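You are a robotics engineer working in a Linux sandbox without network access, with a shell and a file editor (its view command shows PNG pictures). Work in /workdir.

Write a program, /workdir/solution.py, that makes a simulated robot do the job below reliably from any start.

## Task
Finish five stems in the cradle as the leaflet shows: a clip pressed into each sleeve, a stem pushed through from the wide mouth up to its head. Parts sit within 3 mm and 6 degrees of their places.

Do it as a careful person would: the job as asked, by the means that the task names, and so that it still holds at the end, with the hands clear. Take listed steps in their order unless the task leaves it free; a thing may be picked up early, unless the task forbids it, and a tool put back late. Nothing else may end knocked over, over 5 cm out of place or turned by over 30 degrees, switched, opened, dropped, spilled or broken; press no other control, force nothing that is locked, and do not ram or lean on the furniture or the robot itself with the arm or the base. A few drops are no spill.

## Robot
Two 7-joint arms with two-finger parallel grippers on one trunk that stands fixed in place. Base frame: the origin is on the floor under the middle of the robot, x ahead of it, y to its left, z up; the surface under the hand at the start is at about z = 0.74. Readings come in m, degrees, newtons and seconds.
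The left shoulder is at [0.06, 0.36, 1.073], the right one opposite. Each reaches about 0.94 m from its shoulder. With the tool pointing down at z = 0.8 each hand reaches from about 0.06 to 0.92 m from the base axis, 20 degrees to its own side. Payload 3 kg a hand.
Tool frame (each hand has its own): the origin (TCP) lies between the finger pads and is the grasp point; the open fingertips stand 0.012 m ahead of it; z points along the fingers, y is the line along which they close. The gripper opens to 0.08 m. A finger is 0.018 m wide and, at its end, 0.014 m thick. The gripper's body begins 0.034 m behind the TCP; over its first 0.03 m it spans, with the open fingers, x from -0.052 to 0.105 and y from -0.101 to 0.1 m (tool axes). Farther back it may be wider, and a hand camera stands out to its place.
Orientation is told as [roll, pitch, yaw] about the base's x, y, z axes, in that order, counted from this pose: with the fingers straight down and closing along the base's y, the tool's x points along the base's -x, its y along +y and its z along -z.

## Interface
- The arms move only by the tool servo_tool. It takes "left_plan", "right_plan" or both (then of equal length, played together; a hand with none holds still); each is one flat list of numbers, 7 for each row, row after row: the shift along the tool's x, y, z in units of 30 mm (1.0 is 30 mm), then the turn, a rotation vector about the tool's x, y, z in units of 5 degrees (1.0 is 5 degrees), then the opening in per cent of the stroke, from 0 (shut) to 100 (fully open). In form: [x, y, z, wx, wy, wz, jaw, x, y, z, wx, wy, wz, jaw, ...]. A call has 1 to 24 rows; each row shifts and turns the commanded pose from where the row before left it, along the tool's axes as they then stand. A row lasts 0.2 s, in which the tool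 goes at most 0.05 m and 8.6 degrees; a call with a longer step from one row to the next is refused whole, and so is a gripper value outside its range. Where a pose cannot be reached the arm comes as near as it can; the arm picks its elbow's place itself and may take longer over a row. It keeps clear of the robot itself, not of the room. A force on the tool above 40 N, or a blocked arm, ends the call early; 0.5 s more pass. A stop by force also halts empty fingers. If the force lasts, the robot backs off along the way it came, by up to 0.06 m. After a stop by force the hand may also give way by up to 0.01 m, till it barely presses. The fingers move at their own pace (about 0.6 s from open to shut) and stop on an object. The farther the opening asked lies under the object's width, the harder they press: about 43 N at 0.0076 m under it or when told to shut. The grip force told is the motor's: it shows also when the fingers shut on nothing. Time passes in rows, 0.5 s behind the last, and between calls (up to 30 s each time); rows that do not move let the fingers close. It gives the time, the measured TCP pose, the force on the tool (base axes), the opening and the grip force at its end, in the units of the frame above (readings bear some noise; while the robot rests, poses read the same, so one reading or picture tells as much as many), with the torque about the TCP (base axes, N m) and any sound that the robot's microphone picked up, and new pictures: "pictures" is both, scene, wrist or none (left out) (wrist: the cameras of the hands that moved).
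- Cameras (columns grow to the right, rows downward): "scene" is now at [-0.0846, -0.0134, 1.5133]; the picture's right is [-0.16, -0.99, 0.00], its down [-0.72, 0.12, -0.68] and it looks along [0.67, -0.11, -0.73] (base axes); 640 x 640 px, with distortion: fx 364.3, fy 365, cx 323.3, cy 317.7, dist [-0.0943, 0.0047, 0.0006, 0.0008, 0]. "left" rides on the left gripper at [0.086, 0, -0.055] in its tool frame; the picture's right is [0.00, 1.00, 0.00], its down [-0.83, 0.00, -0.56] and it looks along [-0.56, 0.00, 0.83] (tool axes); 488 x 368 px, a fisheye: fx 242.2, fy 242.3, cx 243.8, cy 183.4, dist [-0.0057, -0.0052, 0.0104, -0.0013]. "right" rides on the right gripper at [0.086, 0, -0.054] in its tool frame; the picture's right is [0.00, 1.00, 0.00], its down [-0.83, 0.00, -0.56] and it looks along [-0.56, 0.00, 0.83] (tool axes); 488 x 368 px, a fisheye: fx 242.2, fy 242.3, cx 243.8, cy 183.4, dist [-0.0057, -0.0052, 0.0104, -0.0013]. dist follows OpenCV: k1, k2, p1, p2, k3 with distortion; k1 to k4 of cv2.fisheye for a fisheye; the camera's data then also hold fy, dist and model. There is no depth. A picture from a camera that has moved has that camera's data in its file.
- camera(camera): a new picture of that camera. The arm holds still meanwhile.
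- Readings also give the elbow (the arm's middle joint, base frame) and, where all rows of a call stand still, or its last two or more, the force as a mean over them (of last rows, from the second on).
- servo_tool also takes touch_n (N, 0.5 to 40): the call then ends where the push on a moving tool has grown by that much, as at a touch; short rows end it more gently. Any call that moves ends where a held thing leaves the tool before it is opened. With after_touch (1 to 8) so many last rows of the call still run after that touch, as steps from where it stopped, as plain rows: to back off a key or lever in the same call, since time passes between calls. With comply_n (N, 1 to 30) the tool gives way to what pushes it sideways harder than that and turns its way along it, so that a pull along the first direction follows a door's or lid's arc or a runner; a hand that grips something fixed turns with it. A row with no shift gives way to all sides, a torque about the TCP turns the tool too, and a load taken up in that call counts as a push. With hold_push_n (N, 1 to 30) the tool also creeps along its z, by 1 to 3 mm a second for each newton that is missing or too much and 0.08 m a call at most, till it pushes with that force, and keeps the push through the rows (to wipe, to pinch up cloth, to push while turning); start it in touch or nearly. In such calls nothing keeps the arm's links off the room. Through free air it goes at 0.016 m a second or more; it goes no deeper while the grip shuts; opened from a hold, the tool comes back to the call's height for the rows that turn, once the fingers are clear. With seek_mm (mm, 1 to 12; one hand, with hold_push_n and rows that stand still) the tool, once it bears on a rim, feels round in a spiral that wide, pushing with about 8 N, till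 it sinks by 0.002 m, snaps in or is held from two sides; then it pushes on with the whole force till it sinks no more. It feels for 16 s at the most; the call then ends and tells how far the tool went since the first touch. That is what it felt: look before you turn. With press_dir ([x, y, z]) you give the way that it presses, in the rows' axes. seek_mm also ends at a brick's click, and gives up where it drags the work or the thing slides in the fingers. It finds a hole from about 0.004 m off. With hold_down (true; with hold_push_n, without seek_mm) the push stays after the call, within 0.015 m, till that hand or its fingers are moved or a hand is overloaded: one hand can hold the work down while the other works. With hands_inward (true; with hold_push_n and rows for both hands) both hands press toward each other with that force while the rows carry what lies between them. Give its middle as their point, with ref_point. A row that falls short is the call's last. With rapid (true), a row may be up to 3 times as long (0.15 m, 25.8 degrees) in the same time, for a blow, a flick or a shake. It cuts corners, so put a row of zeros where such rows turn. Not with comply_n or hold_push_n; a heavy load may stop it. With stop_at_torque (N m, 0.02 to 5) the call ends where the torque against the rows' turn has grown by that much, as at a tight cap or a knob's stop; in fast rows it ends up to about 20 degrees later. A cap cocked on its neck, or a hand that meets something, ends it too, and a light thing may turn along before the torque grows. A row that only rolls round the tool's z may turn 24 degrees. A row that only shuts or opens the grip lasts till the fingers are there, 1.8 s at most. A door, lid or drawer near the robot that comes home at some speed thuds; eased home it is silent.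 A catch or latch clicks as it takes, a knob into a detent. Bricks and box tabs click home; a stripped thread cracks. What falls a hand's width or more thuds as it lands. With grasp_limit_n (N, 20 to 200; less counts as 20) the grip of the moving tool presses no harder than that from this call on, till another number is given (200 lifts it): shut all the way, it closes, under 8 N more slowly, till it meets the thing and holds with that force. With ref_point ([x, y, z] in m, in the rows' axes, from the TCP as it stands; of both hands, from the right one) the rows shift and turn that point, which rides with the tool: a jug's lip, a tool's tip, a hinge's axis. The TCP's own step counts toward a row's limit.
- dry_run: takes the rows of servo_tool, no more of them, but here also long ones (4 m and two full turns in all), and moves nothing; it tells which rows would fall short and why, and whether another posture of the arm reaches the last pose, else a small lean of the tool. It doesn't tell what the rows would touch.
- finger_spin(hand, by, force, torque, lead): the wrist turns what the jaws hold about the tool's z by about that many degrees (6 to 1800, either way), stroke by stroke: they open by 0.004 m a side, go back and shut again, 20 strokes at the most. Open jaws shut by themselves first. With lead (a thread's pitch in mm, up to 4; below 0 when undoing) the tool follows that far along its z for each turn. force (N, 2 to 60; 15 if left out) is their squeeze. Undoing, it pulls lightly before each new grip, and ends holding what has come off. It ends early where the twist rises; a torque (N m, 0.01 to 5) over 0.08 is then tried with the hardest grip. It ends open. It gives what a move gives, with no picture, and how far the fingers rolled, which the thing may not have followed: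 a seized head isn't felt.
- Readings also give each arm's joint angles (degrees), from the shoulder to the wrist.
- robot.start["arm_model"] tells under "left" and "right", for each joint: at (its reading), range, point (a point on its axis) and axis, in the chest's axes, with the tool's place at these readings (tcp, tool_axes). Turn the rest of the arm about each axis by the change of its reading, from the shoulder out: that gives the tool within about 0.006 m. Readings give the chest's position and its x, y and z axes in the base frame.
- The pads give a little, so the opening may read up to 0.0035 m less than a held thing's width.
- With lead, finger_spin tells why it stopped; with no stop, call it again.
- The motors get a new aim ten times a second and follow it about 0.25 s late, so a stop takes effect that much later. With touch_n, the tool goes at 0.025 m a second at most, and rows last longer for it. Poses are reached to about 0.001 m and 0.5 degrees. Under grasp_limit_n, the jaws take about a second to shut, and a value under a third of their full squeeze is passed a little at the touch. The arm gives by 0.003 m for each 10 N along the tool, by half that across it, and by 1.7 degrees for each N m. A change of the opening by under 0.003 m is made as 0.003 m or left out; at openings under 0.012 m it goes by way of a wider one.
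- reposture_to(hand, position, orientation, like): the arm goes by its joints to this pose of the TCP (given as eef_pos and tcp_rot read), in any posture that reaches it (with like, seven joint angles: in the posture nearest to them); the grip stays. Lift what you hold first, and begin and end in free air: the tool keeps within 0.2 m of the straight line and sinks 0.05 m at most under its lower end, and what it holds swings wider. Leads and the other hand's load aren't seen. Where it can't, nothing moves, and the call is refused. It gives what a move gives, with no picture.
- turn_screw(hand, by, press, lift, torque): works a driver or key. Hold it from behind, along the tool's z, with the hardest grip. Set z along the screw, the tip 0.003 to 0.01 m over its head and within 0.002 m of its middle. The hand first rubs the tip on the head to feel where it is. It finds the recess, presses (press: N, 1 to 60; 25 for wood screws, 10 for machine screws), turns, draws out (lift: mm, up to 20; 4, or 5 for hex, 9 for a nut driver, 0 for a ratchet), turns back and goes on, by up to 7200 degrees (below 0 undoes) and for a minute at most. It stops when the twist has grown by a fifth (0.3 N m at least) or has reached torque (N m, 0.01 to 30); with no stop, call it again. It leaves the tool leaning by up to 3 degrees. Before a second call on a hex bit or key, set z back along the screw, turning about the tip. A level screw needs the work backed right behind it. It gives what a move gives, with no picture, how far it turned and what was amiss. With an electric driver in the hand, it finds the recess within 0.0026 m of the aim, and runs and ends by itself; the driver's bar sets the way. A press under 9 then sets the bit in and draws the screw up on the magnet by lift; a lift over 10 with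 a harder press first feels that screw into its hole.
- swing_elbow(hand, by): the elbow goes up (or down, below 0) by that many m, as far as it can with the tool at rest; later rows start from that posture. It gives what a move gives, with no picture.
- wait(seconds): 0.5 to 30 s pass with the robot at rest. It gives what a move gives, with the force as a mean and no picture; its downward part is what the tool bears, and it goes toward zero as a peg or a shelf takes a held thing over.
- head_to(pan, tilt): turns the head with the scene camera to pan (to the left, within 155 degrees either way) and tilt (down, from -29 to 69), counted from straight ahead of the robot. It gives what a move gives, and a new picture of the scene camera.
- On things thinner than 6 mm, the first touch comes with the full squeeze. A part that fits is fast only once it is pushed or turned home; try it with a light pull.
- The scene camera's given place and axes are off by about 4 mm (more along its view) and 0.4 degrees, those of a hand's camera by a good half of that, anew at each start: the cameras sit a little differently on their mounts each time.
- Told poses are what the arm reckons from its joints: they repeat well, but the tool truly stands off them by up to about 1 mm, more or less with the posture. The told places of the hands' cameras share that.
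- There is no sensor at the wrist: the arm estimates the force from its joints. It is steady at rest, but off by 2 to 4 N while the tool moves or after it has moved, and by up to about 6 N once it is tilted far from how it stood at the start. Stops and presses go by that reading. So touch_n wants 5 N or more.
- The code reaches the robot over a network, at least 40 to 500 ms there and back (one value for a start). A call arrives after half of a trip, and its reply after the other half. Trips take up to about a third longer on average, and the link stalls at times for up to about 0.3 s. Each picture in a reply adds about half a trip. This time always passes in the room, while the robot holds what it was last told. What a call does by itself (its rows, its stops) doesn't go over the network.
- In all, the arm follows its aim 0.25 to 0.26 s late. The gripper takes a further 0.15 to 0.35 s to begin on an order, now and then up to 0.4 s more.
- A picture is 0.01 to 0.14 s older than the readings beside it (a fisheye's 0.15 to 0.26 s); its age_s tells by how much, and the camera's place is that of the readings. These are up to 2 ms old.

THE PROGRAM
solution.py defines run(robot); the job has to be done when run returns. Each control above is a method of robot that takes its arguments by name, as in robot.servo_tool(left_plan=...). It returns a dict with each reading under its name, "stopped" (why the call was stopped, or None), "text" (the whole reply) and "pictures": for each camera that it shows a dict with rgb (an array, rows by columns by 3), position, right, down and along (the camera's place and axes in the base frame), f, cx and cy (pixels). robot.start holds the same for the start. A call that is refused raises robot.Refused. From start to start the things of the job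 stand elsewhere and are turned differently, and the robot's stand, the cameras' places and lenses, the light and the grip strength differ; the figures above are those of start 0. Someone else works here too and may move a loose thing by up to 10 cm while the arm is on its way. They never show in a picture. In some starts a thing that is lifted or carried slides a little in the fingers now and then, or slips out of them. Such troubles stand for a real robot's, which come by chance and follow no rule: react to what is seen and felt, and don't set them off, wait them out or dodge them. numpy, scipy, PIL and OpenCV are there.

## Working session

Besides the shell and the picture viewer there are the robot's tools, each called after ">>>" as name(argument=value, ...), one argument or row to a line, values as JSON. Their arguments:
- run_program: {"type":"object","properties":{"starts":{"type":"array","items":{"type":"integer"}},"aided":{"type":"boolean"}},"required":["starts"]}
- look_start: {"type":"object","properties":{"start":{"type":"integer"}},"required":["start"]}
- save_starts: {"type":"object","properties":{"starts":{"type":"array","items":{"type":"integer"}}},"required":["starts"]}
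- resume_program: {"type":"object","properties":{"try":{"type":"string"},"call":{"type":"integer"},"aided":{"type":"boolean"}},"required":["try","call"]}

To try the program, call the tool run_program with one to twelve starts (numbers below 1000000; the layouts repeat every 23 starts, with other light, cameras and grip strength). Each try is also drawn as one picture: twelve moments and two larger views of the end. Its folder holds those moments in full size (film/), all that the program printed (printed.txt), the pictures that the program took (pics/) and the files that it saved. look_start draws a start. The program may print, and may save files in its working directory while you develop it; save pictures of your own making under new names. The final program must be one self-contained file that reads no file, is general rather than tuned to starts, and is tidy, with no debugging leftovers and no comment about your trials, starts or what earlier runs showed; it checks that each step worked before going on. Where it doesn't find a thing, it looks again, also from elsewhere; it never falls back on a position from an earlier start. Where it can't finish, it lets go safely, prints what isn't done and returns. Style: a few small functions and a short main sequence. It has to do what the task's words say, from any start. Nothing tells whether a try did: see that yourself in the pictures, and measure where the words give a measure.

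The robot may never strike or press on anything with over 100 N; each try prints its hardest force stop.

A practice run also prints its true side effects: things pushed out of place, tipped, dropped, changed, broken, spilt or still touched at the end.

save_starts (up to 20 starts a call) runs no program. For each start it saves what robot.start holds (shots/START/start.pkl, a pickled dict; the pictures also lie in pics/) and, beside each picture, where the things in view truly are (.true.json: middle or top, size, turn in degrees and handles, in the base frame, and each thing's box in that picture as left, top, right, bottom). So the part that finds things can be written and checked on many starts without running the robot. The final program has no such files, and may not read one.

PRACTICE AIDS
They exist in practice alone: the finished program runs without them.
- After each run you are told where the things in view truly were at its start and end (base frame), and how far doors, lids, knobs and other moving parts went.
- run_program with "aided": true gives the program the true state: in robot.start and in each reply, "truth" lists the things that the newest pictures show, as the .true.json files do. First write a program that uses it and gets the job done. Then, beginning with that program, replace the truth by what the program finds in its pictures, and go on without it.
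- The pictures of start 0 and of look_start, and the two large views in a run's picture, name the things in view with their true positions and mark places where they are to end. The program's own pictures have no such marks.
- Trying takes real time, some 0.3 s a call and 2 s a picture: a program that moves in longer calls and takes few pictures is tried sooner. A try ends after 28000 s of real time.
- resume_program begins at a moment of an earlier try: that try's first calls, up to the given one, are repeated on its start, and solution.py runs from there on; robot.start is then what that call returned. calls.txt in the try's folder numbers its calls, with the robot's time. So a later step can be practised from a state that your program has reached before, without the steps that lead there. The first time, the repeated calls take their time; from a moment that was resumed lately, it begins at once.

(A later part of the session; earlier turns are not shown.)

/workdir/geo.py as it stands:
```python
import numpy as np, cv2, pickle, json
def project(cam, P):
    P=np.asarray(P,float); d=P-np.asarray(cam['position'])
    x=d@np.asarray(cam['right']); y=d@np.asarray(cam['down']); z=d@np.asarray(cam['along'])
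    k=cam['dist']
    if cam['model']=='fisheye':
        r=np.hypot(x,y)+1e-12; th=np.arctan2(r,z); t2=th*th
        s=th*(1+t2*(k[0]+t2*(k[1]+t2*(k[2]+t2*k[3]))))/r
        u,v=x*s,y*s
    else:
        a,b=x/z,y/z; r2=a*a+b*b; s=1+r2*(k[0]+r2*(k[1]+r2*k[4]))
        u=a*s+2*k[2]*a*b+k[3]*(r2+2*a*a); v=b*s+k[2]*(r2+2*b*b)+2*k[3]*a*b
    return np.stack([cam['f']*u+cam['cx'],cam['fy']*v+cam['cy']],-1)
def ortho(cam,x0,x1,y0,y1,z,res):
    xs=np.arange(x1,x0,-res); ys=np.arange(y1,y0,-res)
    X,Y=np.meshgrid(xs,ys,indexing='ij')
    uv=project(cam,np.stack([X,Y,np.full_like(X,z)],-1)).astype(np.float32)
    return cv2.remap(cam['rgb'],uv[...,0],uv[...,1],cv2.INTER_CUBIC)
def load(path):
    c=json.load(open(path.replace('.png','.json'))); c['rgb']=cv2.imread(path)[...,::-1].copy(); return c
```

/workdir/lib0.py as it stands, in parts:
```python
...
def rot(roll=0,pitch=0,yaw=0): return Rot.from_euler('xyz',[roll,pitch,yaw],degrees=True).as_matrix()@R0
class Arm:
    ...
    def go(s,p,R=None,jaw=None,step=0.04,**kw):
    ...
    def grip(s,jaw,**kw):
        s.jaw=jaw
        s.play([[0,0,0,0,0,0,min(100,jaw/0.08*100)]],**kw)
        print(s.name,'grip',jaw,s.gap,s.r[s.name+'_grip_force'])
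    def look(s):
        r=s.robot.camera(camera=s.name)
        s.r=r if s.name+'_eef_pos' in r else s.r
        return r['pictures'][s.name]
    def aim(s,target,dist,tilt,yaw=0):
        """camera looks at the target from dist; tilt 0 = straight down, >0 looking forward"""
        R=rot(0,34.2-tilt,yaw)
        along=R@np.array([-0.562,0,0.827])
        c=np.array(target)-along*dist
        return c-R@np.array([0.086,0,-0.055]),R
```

View /workdir/tmp/a.png

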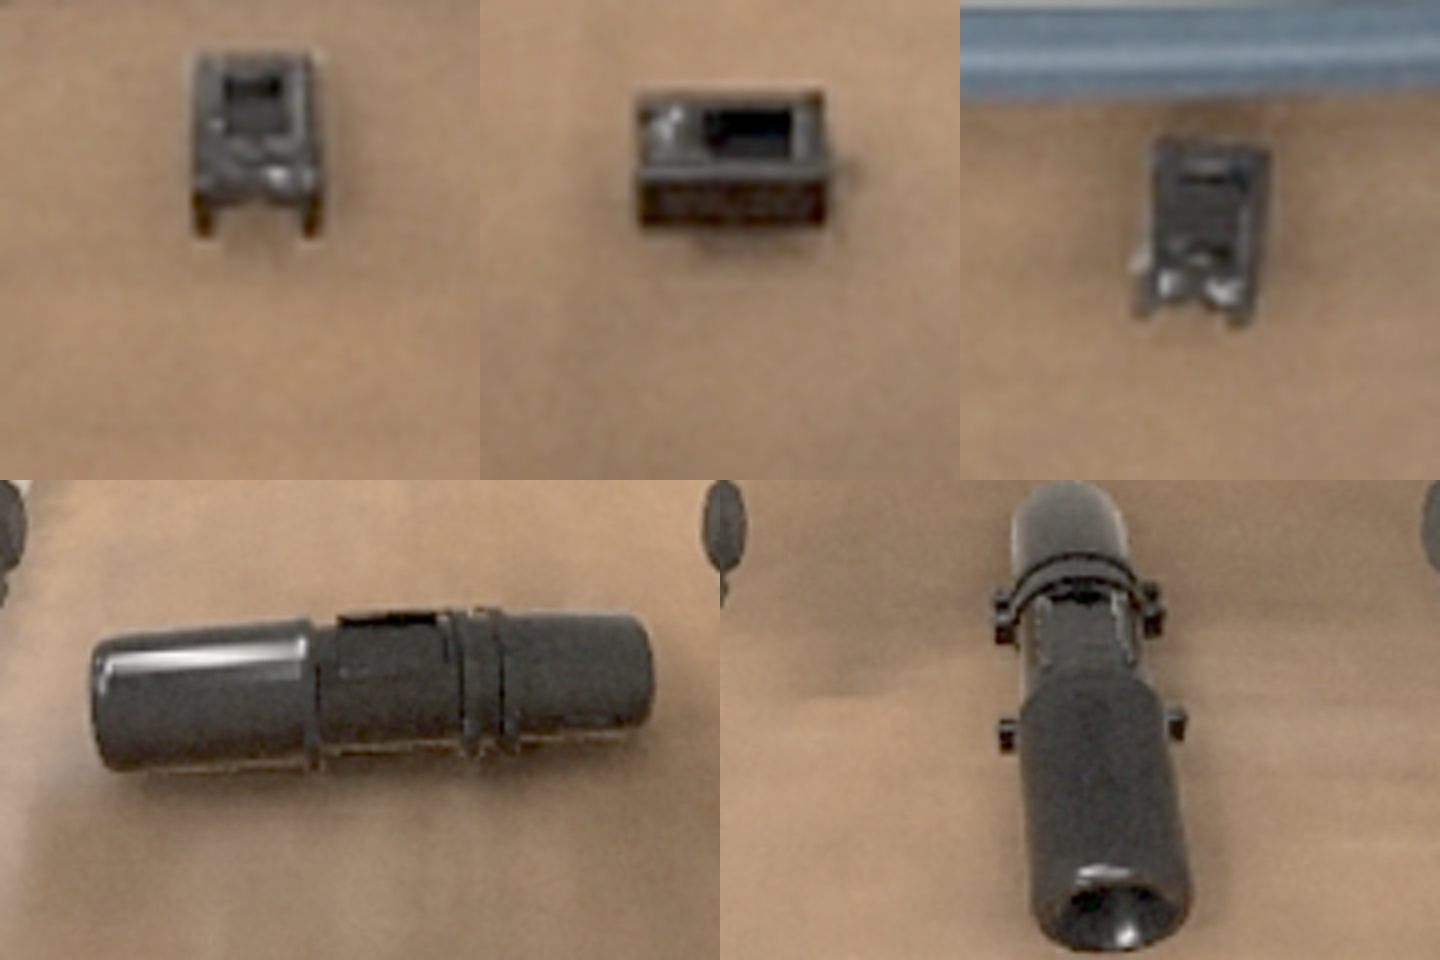

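View /workdir/tmp/b.png

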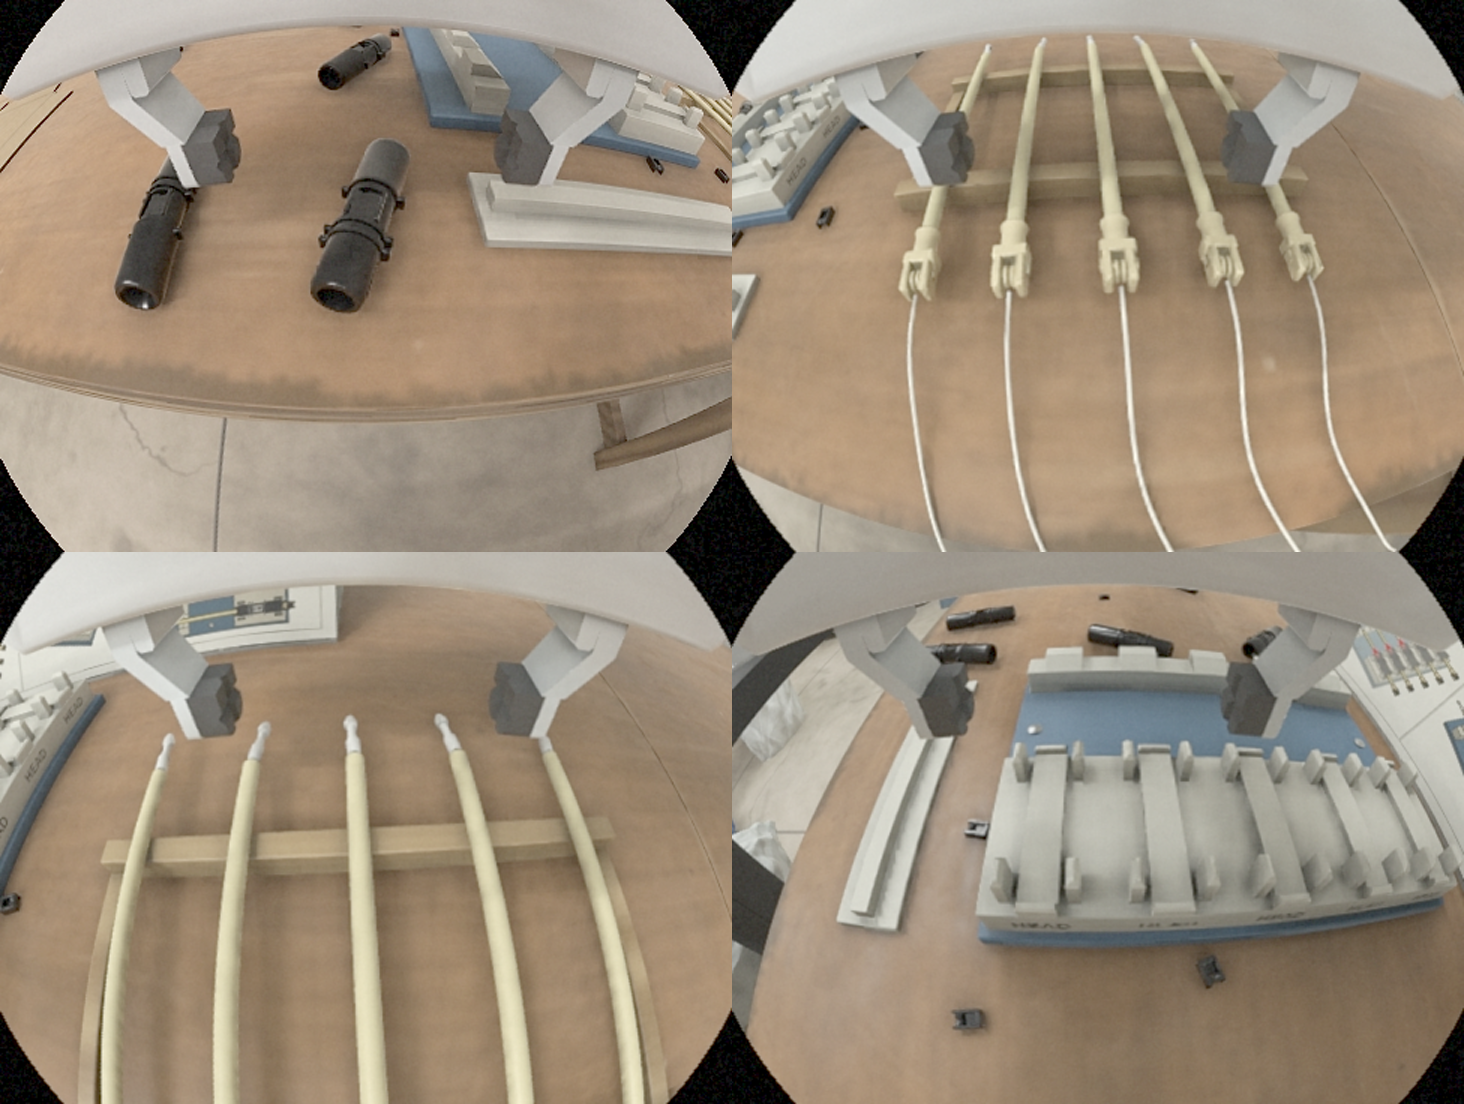

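```bash
cd /workdir; cat >> geo.py <<'EOF'
def ray(cam,uv):
    uv=np.asarray(uv,float)
    a=(uv[...,0]-cam['cx'])/cam['f']; b=(uv[...,1]-cam['cy'])/cam['fy']; k=cam['dist']
    if cam['model']=='fisheye':
        r=np.hypot(a,b)+1e-12; th=r.copy()
        for _ in range(8):
            t2=th*th; th=r/(1+t2*(k[0]+t2*(k[1]+t2*(k[2]+t2*k[3]))))
        x,y,z=a/r*np.sin(th),b/r*np.sin(th),np.cos(th)
    else:
        x,y=a.copy(),b.copy()
        for _ in range(10):
            r2=x*x+y*y; s=1+r2*(k[0]+r2*(k[1]+r2*k[4]))
            x,y=(a-2*k[2]*x*y-k[3]*(r2+2*x*x))/s,(b-k[2]*(r2+2*y*y)-2*k[3]*x*y)/s
        z=np.ones_like(x)
    d=x[...,None]*np.array(cam['right'])+y[...,None]*np.array(cam['down'])+z[...,None]*np.array(cam['along'])
    return d/np.linalg.norm(d,axis=-1,keepdims=True)
def on_plane(cam,uv,z):
    d=ray(cam,uv); c=np.array(cam['position']); return c+d*((z-c[2])/d[...,2])[...,None]
def tri(obs):
    A=np.zeros((3,3)); b=np.zeros(3)
    for cam,uv in obs:
        d=ray(cam,np.array([uv],float))[0]; M=np.eye(3)-np.outer(d,d); A+=M; b+=M@np.array(cam['position'])
    P=np.linalg.solve(A,b)
    return P,[np.round(project(c,P)-uv,1) for c,uv in obs]
def plane(cam,o,u,v,w,h,res):
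    a=np.arange(0,w,res); b=np.arange(0,h,res)
    P=np.array(o)+a[None,:,None]*np.array(u)+b[:,None,None]*np.array(v)
    uv=project(cam,P).astype(np.float32)
    return cv2.remap(cam['rgb'],uv[...,0],uv[...,1],cv2.INTER_CUBIC)
EOF
python3 - <<'EOF'
from geo import *
P='runs/004_start0/pics/'
a=load(P+'006_left.png'); b=load('shots/0/pics/000_left.png')
f=lambda x,y,s:(487.5-x/s,367.5-y/s)
for pa,pb in [((348,668),(586,383)),((1166,638),(992,387)),((642,353),(748,228)),((641,82),(752,84)),((347,352),(592,226))]:
    print(tri([(a,f(*pa,2.8)),(b,f(*pb,2.5))]))
EOF
```

```text
(array([0.91222167, 0.15830809, 0.74366189]), [array([-0., -0.]), array([-0.,  0.])])
(array([ 0.93261615, -0.27544787,  0.73328667]), [array([ 0. , -0.2]), array([-0. ,  0.1])])
(array([0.99155923, 0.01761751, 0.86134442]), [array([ 0.2, -0.4]), array([-0.2,  0.2])])
(array([1.0455114 , 0.01952935, 0.97668498]), [array([ 0.5, -0.4]), array([-0.3,  0.2])])
(array([0.97980053, 0.15053305, 0.86994161]), [array([ 1.1, -2.5]), array([-0.7,  1.5])])
```

```bash
cd /workdir; python3 - <<'EOF'
s=open('lib0.py').read()
s=s.replace("        s.r=r if s.name+'_eef_pos' in r else s.r\n","")
open('lib0.py','w').write(s)
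EOF
cat lib0.py > solution.py; cat >> solution.py <<'EOF'
def run(robot):
    L=Arm(robot,'left'); Rr=Arm(robot,'right')
    L.go([0.58,0.35,1.05])
    Rr.go([0.75,-0.19,0.95],rot(0,-25,0))
    for t in [(1.025,-0.14,0.92),(0.965,-0.15,0.81),(0.96,-0.04,0.81),(1.02,-0.06,0.92)]:
        Rr.go(*Rr.aim(t,0.135,58)); Rr.look()
    Rr.go([0.75,-0.1,0.92],rot(0,0,0))
    # cradle from above and from the sides
    for x in (0.76,0.84):
        Rr.go([x,-0.06,0.815],rot(0,0,0)); Rr.look()
    Rr.go([0.76,0.03,0.815],rot(0,0,0)); Rr.look()
    Rr.go([0.70,-0.10,0.85],rot(0,0,90))
    for x,y in [(0.68,-0.02),(0.77,-0.02),(0.72,0.06),(0.72,-0.10)]:
        Rr.go([x,y,0.812],rot(0,0,90)); Rr.look()
    Rr.go([0.70,-0.25,0.9],rot(0,0,0))
    Rr.go([0.69,-0.285,0.775],rot(0,0,0)); Rr.look()
    Rr.go([0.69,-0.285,0.85],rot(0,0,0))
    Rr.go([0.87,-0.275,0.85],rot(0,0,0))
    Rr.go([0.87,-0.275,0.765],rot(0,0,0)); Rr.look()
    Rr.go([0.87,-0.275,0.85],rot(0,0,0))
    Rr.go([0.60,-0.35,1.0],rot(0,0,0))
    L.go([0.66,0.195,0.85])
    L.go([0.66,0.195,0.757]); L.look()
    L.go([0.785,0.245,0.85])
    L.go([0.785,0.245,0.775]); L.look()
    L.go([0.75,0.23,0.775]); 
    L.go([0.75,0.23,0.756]); L.look()
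    L.go([0.587,0.191,0.85],rot(0,0,5),jaw=0.04)
    L.go([0.575,0.190,0.754],rot(0,0,5)); L.look()
    L.grip(0.0); L.look()
    L.go([0.575,0.190,0.85],rot(0,0,5)); L.look()
EOF
```

```text
(no output)
```

>>> run_program(
  starts=[0],
)

```text
start 0: the program ran to its end; ended at 78 s after 51 calls; force stops 0; side effects: th sleeve1 is still touched; picture: runs/005_start0/film.png
truly, at the start (base frame, m): bare sleeve middle [0.587, 0.191, 0.748], turned 5.0 degrees; bare stem middle [0.7, -0.21, 0.755], turned 6.0 degrees; bare sleeve middle [0.587, 0.114, 0.748], turned 165.0 degrees; bare stem middle [0.702, -0.245, 0.755], turned 4.0 degrees; bare sleeve middle [0.849, 0.142, 0.748], turned -135.0 degrees; bare stem middle [0.704, -0.281, 0.755], turned 3.0 degrees; bare sleeve middle [0.725, 0.118, 0.748], turned -28.0 degrees; bare stem middle [0.706, -0.317, 0.755], turned 2.0 degrees; bare sleeve middle [0.795, 0.307, 0.748], turned 124.0 degrees; bare stem middle [0.708, -0.353, 0.755], turned 0.0 degrees; roller clip middle [0.708, 0.245, 0.742], turned -179.0 degrees; tied white cord middle [0.538, -0.235, 0.741]; tied white cord middle [0.539, -0.266, 0.741]; tied white cord middle [0.54, -0.301, 0.74]; tied white cord middle [0.541, -0.336, 0.74]; tied white cord middle [0.543, -0.368, 0.739]
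truly, at the end (base frame, m): bare sleeve middle [0.587, 0.191, 0.845], turned 4.0 degrees; bare stem middle [0.7, -0.21, 0.755], turned 6.0 degrees; bare sleeve middle [0.587, 0.114, 0.748], turned 165.0 degrees; bare stem middle [0.702, -0.245, 0.755], turned 4.0 degrees; bare sleeve middle [0.849, 0.142, 0.748], turned -135.0 degrees; bare stem middle [0.704, -0.281, 0.755], turned 3.0 degrees; bare sleeve middle [0.725, 0.118, 0.748], turned -28.0 degrees; bare stem middle [0.706, -0.317, 0.755], turned 2.0 degrees; bare sleeve middle [0.795, 0.307, 0.748], turned 124.0 degrees; bare stem middle [0.708, -0.353, 0.755], turned 0.0 degrees; roller clip middle [0.708, 0.245, 0.742], turned -179.0 degrees; roller clip middle [0.652, -0.14, 0.742], turned -170.0 degrees; roller clip middle [0.644, -0.055, 0.742], turned 171.0 degrees; clip bar middle [0.597, -0.017, 0.746], turned -90.0 degrees; tied white cord middle [0.541, -0.336, 0.74]; tied white cord middle [0.543, -0.368, 0.739]
truly, parts that move: flat brown box lid flap turns from 90 (shut) to 0 (open) degrees: 0 at the start, 0 to 0 on the way, 0 at the end; flat brown box right lid wing turns from 90 (shut) to 0 (open) degrees: 0 at the start, 0 to 0 on the way, 0 at the end; flat brown box lid turns from 90 (shut) to 0 (open) degrees: 0 at the start, 0 to 0 on the way, 0 at the end; white tip turns from 0 (shut) to 90 (open) degrees: 4 at the start, 4 to 4 on the way, 4 at the end; white tip turns from 0 (shut) to 90 (open) degrees: -7 at the start, -7 to -7 on the way, -7 at the end; white tip turns from 0 (shut) to 90 (open) degrees: 3 at the start, 3 to 3 on the way, 3 at the end; white tip turns from 0 (shut) to 90 (open) degrees: 8 at the start, 8 to 8 on the way, 8 at the end; white tip turns from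 0 (shut) to 90 (open) degrees: -5 at the start, -5 to -5 on the way, -5 at the end
ot [-0.2, -0.2, 90.1] F [-0.6 -1.4  0.8] gap 0.08 q [9.9, 48.3, 14.2, 86.7, -14.5, 46.5, -60.6] t 36.5
right go [ 0.7  -0.25  0.9 ] err [ 0.2  0.3 -0.5] rot [-0.3, 0.0, -0.2] F [ 1.3 -0.5 -3.5] gap 0.08 q [12.2, 29.0, -2.6, 104.2, 1.3, 46.9, 9.2] t 40.7
right go [ 0.69  -0.285  0.775] err [ 0.3 -0.2  0.9] rot [0.2, 0.2, 0.1] F [ 1.4 -0.3 -1.5] gap 0.08 q [8.6, 40.6, -1.9, 106.2, 2.6, 33.4, 4.9] t 42.5
right go [ 0.69  -0.285  0.85 ] err [-0.2  0.6  0. ] rot [0.1, 0.1, 0.1] F [-2.   0.9 -0.8] gap 0.08 q [9.0, 31.8, -2.3, 108.2, 2.0, 40.2, 5.4] t 44.9
right go [ 0.87  -0.275  0.85 ] err [-6.6 -1.  -0.2] rot [0.0, -0.1, 0.0] F [-1.7 -1.  -0.8] gap 0.08 q [6.5, 76.9, -2.0, 26.4, 1.9, 76.6, 5.6] t 47.2
right go [ 0.87  -0.275  0.765] err [-7.7 -0.6 66.4] rot [0.0, -0.1, 0.0] F [ 2.1  0.  -1.3] gap 0.08 q [6.6, 78.0, -1.9, 27.0, 1.9, 74.9, 5.6] t 48.8
right go [ 0.87  -0.275  0.85 ] err [ -7.5  -0.6 -15.5] rot [-0.1, -0.1, 0.0] F [ 0.  -0.3 -0.2] gap 0.08 q [6.6, 77.7, -1.9, 27.1, 1.9, 75.1, 5.6] t 50.7
right go [ 0.6  -0.35  1.  ] err [1.  0.5 0.2] rot [-0.1, -0.1, 0.1] F [-0.9  0.7 -0.7] gap 0.08 q [2.4, 3.5, -1.3, 125.3, 0.0, 51.1, 1.0] t 54.6
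left go [0.66  0.195 0.85 ] err [0.2 0.9 0.2] rot [0.0, 0.0, 0.1] F [1.3 0.5 1.6] gap 0.08 q [14.5, 30.1, 0.8, 111.2, -0.7, 38.7, 15.8] t 57.8
left go [0.66  0.195 0.757] err [-0.2  0.8  0.1] rot [0.0, 0.0, 0.0] F [ 0.2 -0.7  1.1] gap 0.08 q [14.6, 41.4, 0.7, 108.7, -0.9, 30.0, 15.9] t 59.5
left go [0.785 0.245 0.85 ] err [-0.3 -1.4  0.2] rot [0.0, 0.0, 0.1] F [ 0.1 -0.2  1.3] gap 0.08 q [8.9, 47.9, 0.3, 79.2, -0.3, 52.8, 9.3] t 63.1
left go [0.785 0.245 0.775] err [0.1 0.3 0. ] rot [0.0, 0.0, 0.1] F [0.1 0.4 0.4] gap 0.08 q [8.8, 55.9, 0.3, 76.7, -0.3, 47.4, 9.2] t 64.7
left go [0.75  0.23  0.775] err [ 0.2  0.3 -0.4] rot [0.0, -0.2, 0.1] F [0.5 0.5 1.9] gap 0.08 q [10.4, 50.2, 0.3, 87.9, -0.5, 41.8, 11.1] t 66.8
left go [0.75  0.23  0.756] err [-0.3 -0.1  0.6] rot [0.0, 0.0, 0.1] F [ 0.  -0.7  1.5] gap 0.08 q [10.4, 52.4, 0.4, 86.9, -0.5, 40.8, 11.0] t 68.3
left go [0.587 0.191 0.85 ] err [-0.6 -0.3  0. ] rot [-0.1, -0.4, 4.8] F [0.6 0.1 0.4] gap 0.04 q [17.7, 21.0, 0.2, 127.1, -0.3, 31.5, 22.9] t 71.0
left go [0.575 0.19  0.754] err [-0.3  0.1 -0.4] rot [0.1, 0.5, 5.4] F [ 0.  -0.3  0.3] gap 0.04 q [18.0, 33.4, 0.2, 125.8, -0.1, 21.2, 23.7] t 72.7
left grip 0.0 0.018 43.2
left go [0.575 0.19  0.85 ] err [-0.8  0.1 -0.5] rot [0.0, 0.1, 4.9] F [0.6 0.6 0.6] gap 0.018 q [17.9, 19.7, 0.3, 129.1, -0.2, 31.3, 23.3] t 77.5
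```

```bash
cd /workdir; P=runs/005_start0/pics; ls $P | grep png | tr '\n' ' '; head -16 runs/005_start0/printed.txt | cut -c1-200; python3 - <<'EOF'
import cv2,numpy as np,glob
fs=sorted(glob.glob('runs/005_start0/pics/*_right.png'))[1:5]
def c(f,x0,y0,w,h,s):
    im=cv2.imread(f)[::-1,::-1][y0:y0+h,x0:x0+w]
    im=(255*(im/255.)**0.6).astype(np.uint8)
    return cv2.resize(im,None,fx=s,fy=s,interpolation=cv2.INTER_CUBIC)
cv2.imwrite('tmp/a.png',np.vstack([np.hstack([c(f,0,0,488,368,1.5) for f in fs[i:i+2]]) for i in (0,2)]))
EOF
```

```text
000_left.png 000_right.png 000_scene.png 005_right.png 007_right.png 009_right.png 012_right.png 015_right.png 018_right.png 020_right.png 025_right.png 027_right.png 029_right.png 032_right.png 036_right.png 041_right.png 047_left.png 051_left.png 055_left.png 059_left.png 061_left.png 064_left.png left go [0.58 0.35 1.05] err [-0.3 -0.8  0.1] rot [-0.1, -0.1, 0.0] F [ 0.1 -0.6  1.4] gap 0.08 q [6.0, -3.5, -4.9, 125.9, -0.2, 57.5, 1.3] t 2.0
right go [ 0.75 -0.19  0.95] err [-0.7 -0.1  0.3] rot [0.1, -24.6, -0.2] F [-1.1 -1.8 -1.1] gap 0.08 q [13.6, 27.0, 0.2, 107.7, -15.5, 22.1, 27.1] t 4.1
right go [ 1.0114 -0.14    0.9759] err [-93.4 -18.   -8.5] rot [-0.1, -24.5, 0.0] F [-1.1 -0.7 -0.6] gap 0.08 q [13.8, 71.9, 1.9, 26.1, -9.0, 58.4, 17.1] t 6.6
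right go [ 0.9514 -0.15    0.8659] err [-33.2  -7.9  98.6] rot [-0.1, -24.5, 0.0] F [ 0.8 -0.8 -1.4] gap 0.08 q [13.8, 72.1, 1.8, 26.2, -9.0, 58.2, 17.2] t 8.7
right go [ 0.9464 -0.04    0.8659] err [ -28.7 -114.9   96.8] rot [-0.1, -24.6, 0.0] F [-1.5  0.4 -1.1] gap 0.08 q [14.2, 70.9, 1.0, 28.7, -8.3, 56.9, 17.5] t 10.7
right go [ 1.0064 -0.06    0.9759] err [-88.7 -94.9 -13.5] rot [-0.1, -24.6, 0.0] F [-2.1  0.6 -1.9] gap 0.08 q [14.3, 70.7, 0.6, 29.1, -8.0, 56.7, 17.4] t 12.7
right go [ 0.75 -0.1   0.92] err [-0.8  0.1  1.2] rot [0.2, 0.2, 0.4] F [ 0.6 -0.3 -1.1] gap 0.08 q [21.8, 42.8, -1.7, 77.3, 1.6, 60.1, 19.5] t 15.8
right go [ 0.76  -0.06   0.815] err [ 0.9  0.  -0.6] rot [-0.2, 0.0, -0.1] F [-0.7 -0.7 -1.6] gap 0.08 q [24.1, 57.9, -1.4, 66.7, 1.2, 55.6, 22.9] t 17.5
right go [ 0.84  -0.06   0.815] err [-31.8  -1.   -0.3] rot [-0.2, -0.2, -0.2] F [ 0.5 -1.  -1.8] gap 0.08 q [22.2, 79.9, -1.3, 26.0, 1.2, 74.0, 21.8] t 20.5
right go [0.76  0.03  0.815] err [-0.1 -0.2  1. ] rot [0.2, -0.1, -0.3] F [-1.1 -0.9  0.3] gap 0.08 q [29.3, 71.9, -0.5, 40.6, 0.6, 67.4, 29.2] t 23.0
right go [ 0.7  -0.1   0.85] err [ 0.8  0.1 -0.8] rot [-0.1, -0.1, 90.3] F [-0.1 -1.  -0.2] gap 0.08 q [9.2, 41.6, 15.2, 92.8, -13.6, 47.3, -60.4] t 27.2
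right go [ 0.68  -0.02   0.812] err [ 0.9 -0.5  0.3] rot [0.1, 0.1, 89.9] F [ 0.7 -0.5 -0.6] gap 0.08 q [16.6, 48.2, 14.7, 86.9, -15.1, 47.0, -52.9] t 28.8
right go [ 0.77  -0.02   0.812] err [-1.5  0.   0.2] rot [0.2, 0.0, 90.0] F [-0.1 -0.3  0.2] gap 0.08 q [18.3, 66.1, 13.8, 53.0, -14.1, 62.4, -59.3] t 31.4
right go [0.72  0.06  0.812] err [ 0.8 -0.4 -0.3] rot [0.0, 0.1, 89.9] F [ 0.2 -0.2  0.5] gap 0.08 q [24.7, 65.0, 14.1, 55.3, -14.6, 61.2, -52.0] t 33.8
right go [ 0.72  -0.1    0.812] err [0.2 0.7 0.2] rot [-0.2, -0.2, 90.1] F [-0.6 -1.4  0.8] gap 0.08 q [9.9, 48.3, 14.2, 86.7, -14.5, 46.5, -60.6] t 36.5
right go [ 0.7  -0.25  0.9 ] err [ 0.2  0.3 -0.5] rot [-0.3, 0.0, -0.2] F [ 1.3 -0.5 -3.5] gap 0.08 q [12.2, 29.0, -2.6, 104.2, 1.3, 46.9, 9.2] t 40.7
```

View /workdir/tmp/a.png

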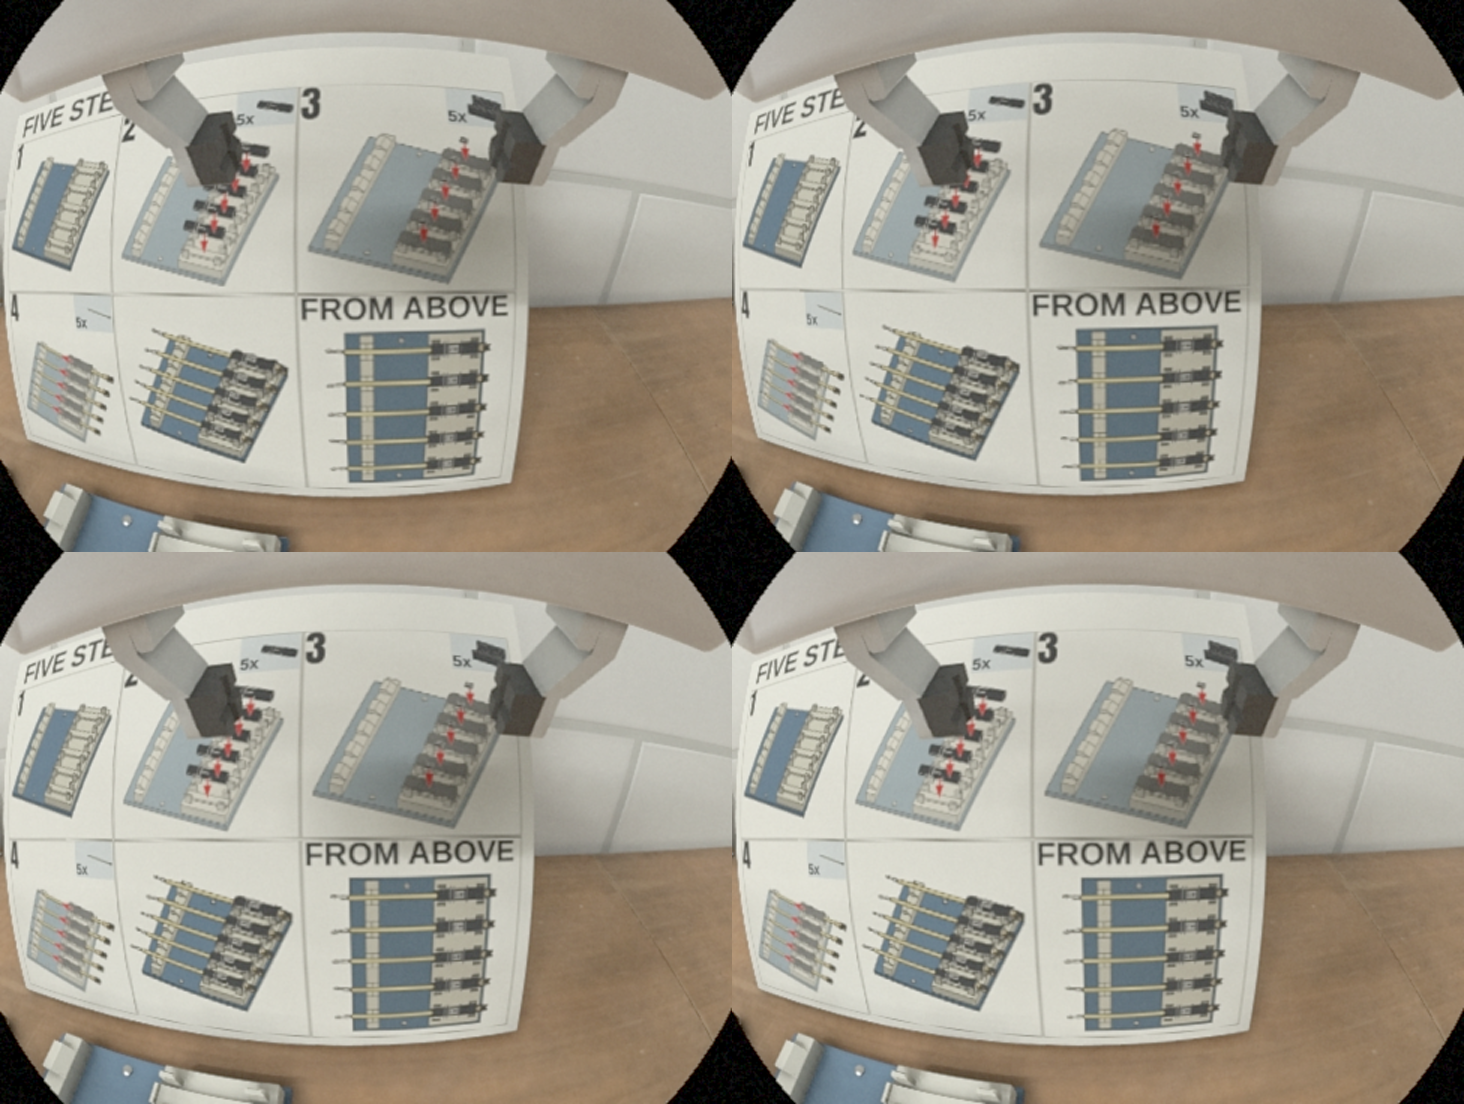

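```bash
cd /workdir; python3 - <<'EOF'
import cv2,numpy as np,glob
fs=sorted(glob.glob('runs/005_start0/pics/*_right.png'))[1:5]
def c(f,x0,y0,w,h,s):
    im=cv2.imread(f)[::-1,::-1][y0:y0+h,x0:x0+w]
    im=(255*(im/255.)**0.6).astype(np.uint8)
    return cv2.resize(im,None,fx=s,fy=s,interpolation=cv2.INTER_CUBIC)
cv2.imwrite('tmp/a.png',np.vstack([np.hstack([c(fs[1],295,50,60,60,10),c(fs[2],290,50,60,60,10)]),np.hstack([c(fs[2],280,215,60,60,10),c(fs[0],275,220,60,60,10)])]))
EOF
```

```text
(no output)
```

View /workdir/tmp/a.png

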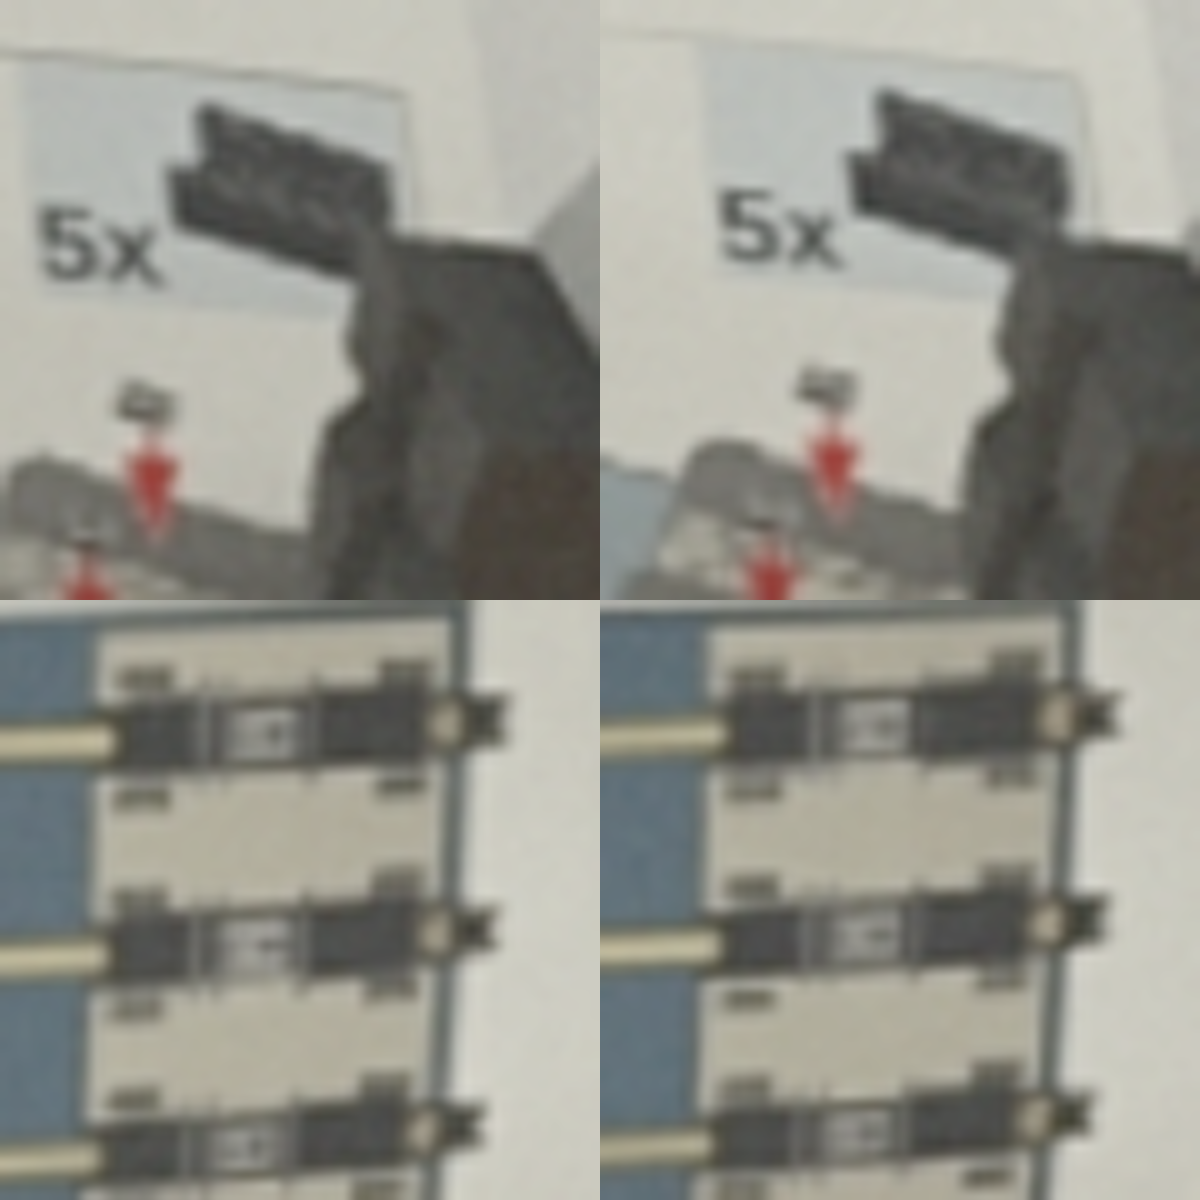

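```bash
cd /workdir; cat > mont.py <<'EOF'
import sys,cv2,numpy as np
# mont.py out scale cols gamma x0 y0 w h files...   (crop in the 180-degree turned picture)
out,s,cols,g=sys.argv[1],float(sys.argv[2]),int(sys.argv[3]),float(sys.argv[4]); x0,y0,w,h=map(int,sys.argv[5:9])
ims=[]
for f in sys.argv[9:]:
    im=cv2.imread(f)[::-1,::-1][y0:y0+h,x0:x0+w]
    im=cv2.resize((255*(im/255.)**g).astype(np.uint8),None,fx=s,fy=s,interpolation=cv2.INTER_CUBIC)
    cv2.putText(im,f.split('/')[-1][:-4],(3,14),0,0.5,(0,255,255),1); ims.append(im)
while len(ims)%cols: ims.append(ims[0]*0)
cv2.imwrite(out,np.vstack([np.hstack(ims[i:i+cols]) for i in range(0,len(ims),cols)]))
EOF
P=runs/005_start0/pics; python3 mont.py tmp/a.png 1.5 2 0.6 0 0 488 368 $P/047_left.png $P/055_left.png $P/059_left.png $P/064_left.png; python3 mont.py tmp/b.png 2.9 1 0.9 0 0 488 368 $P/025_right.png
```

```text
(no output)
```

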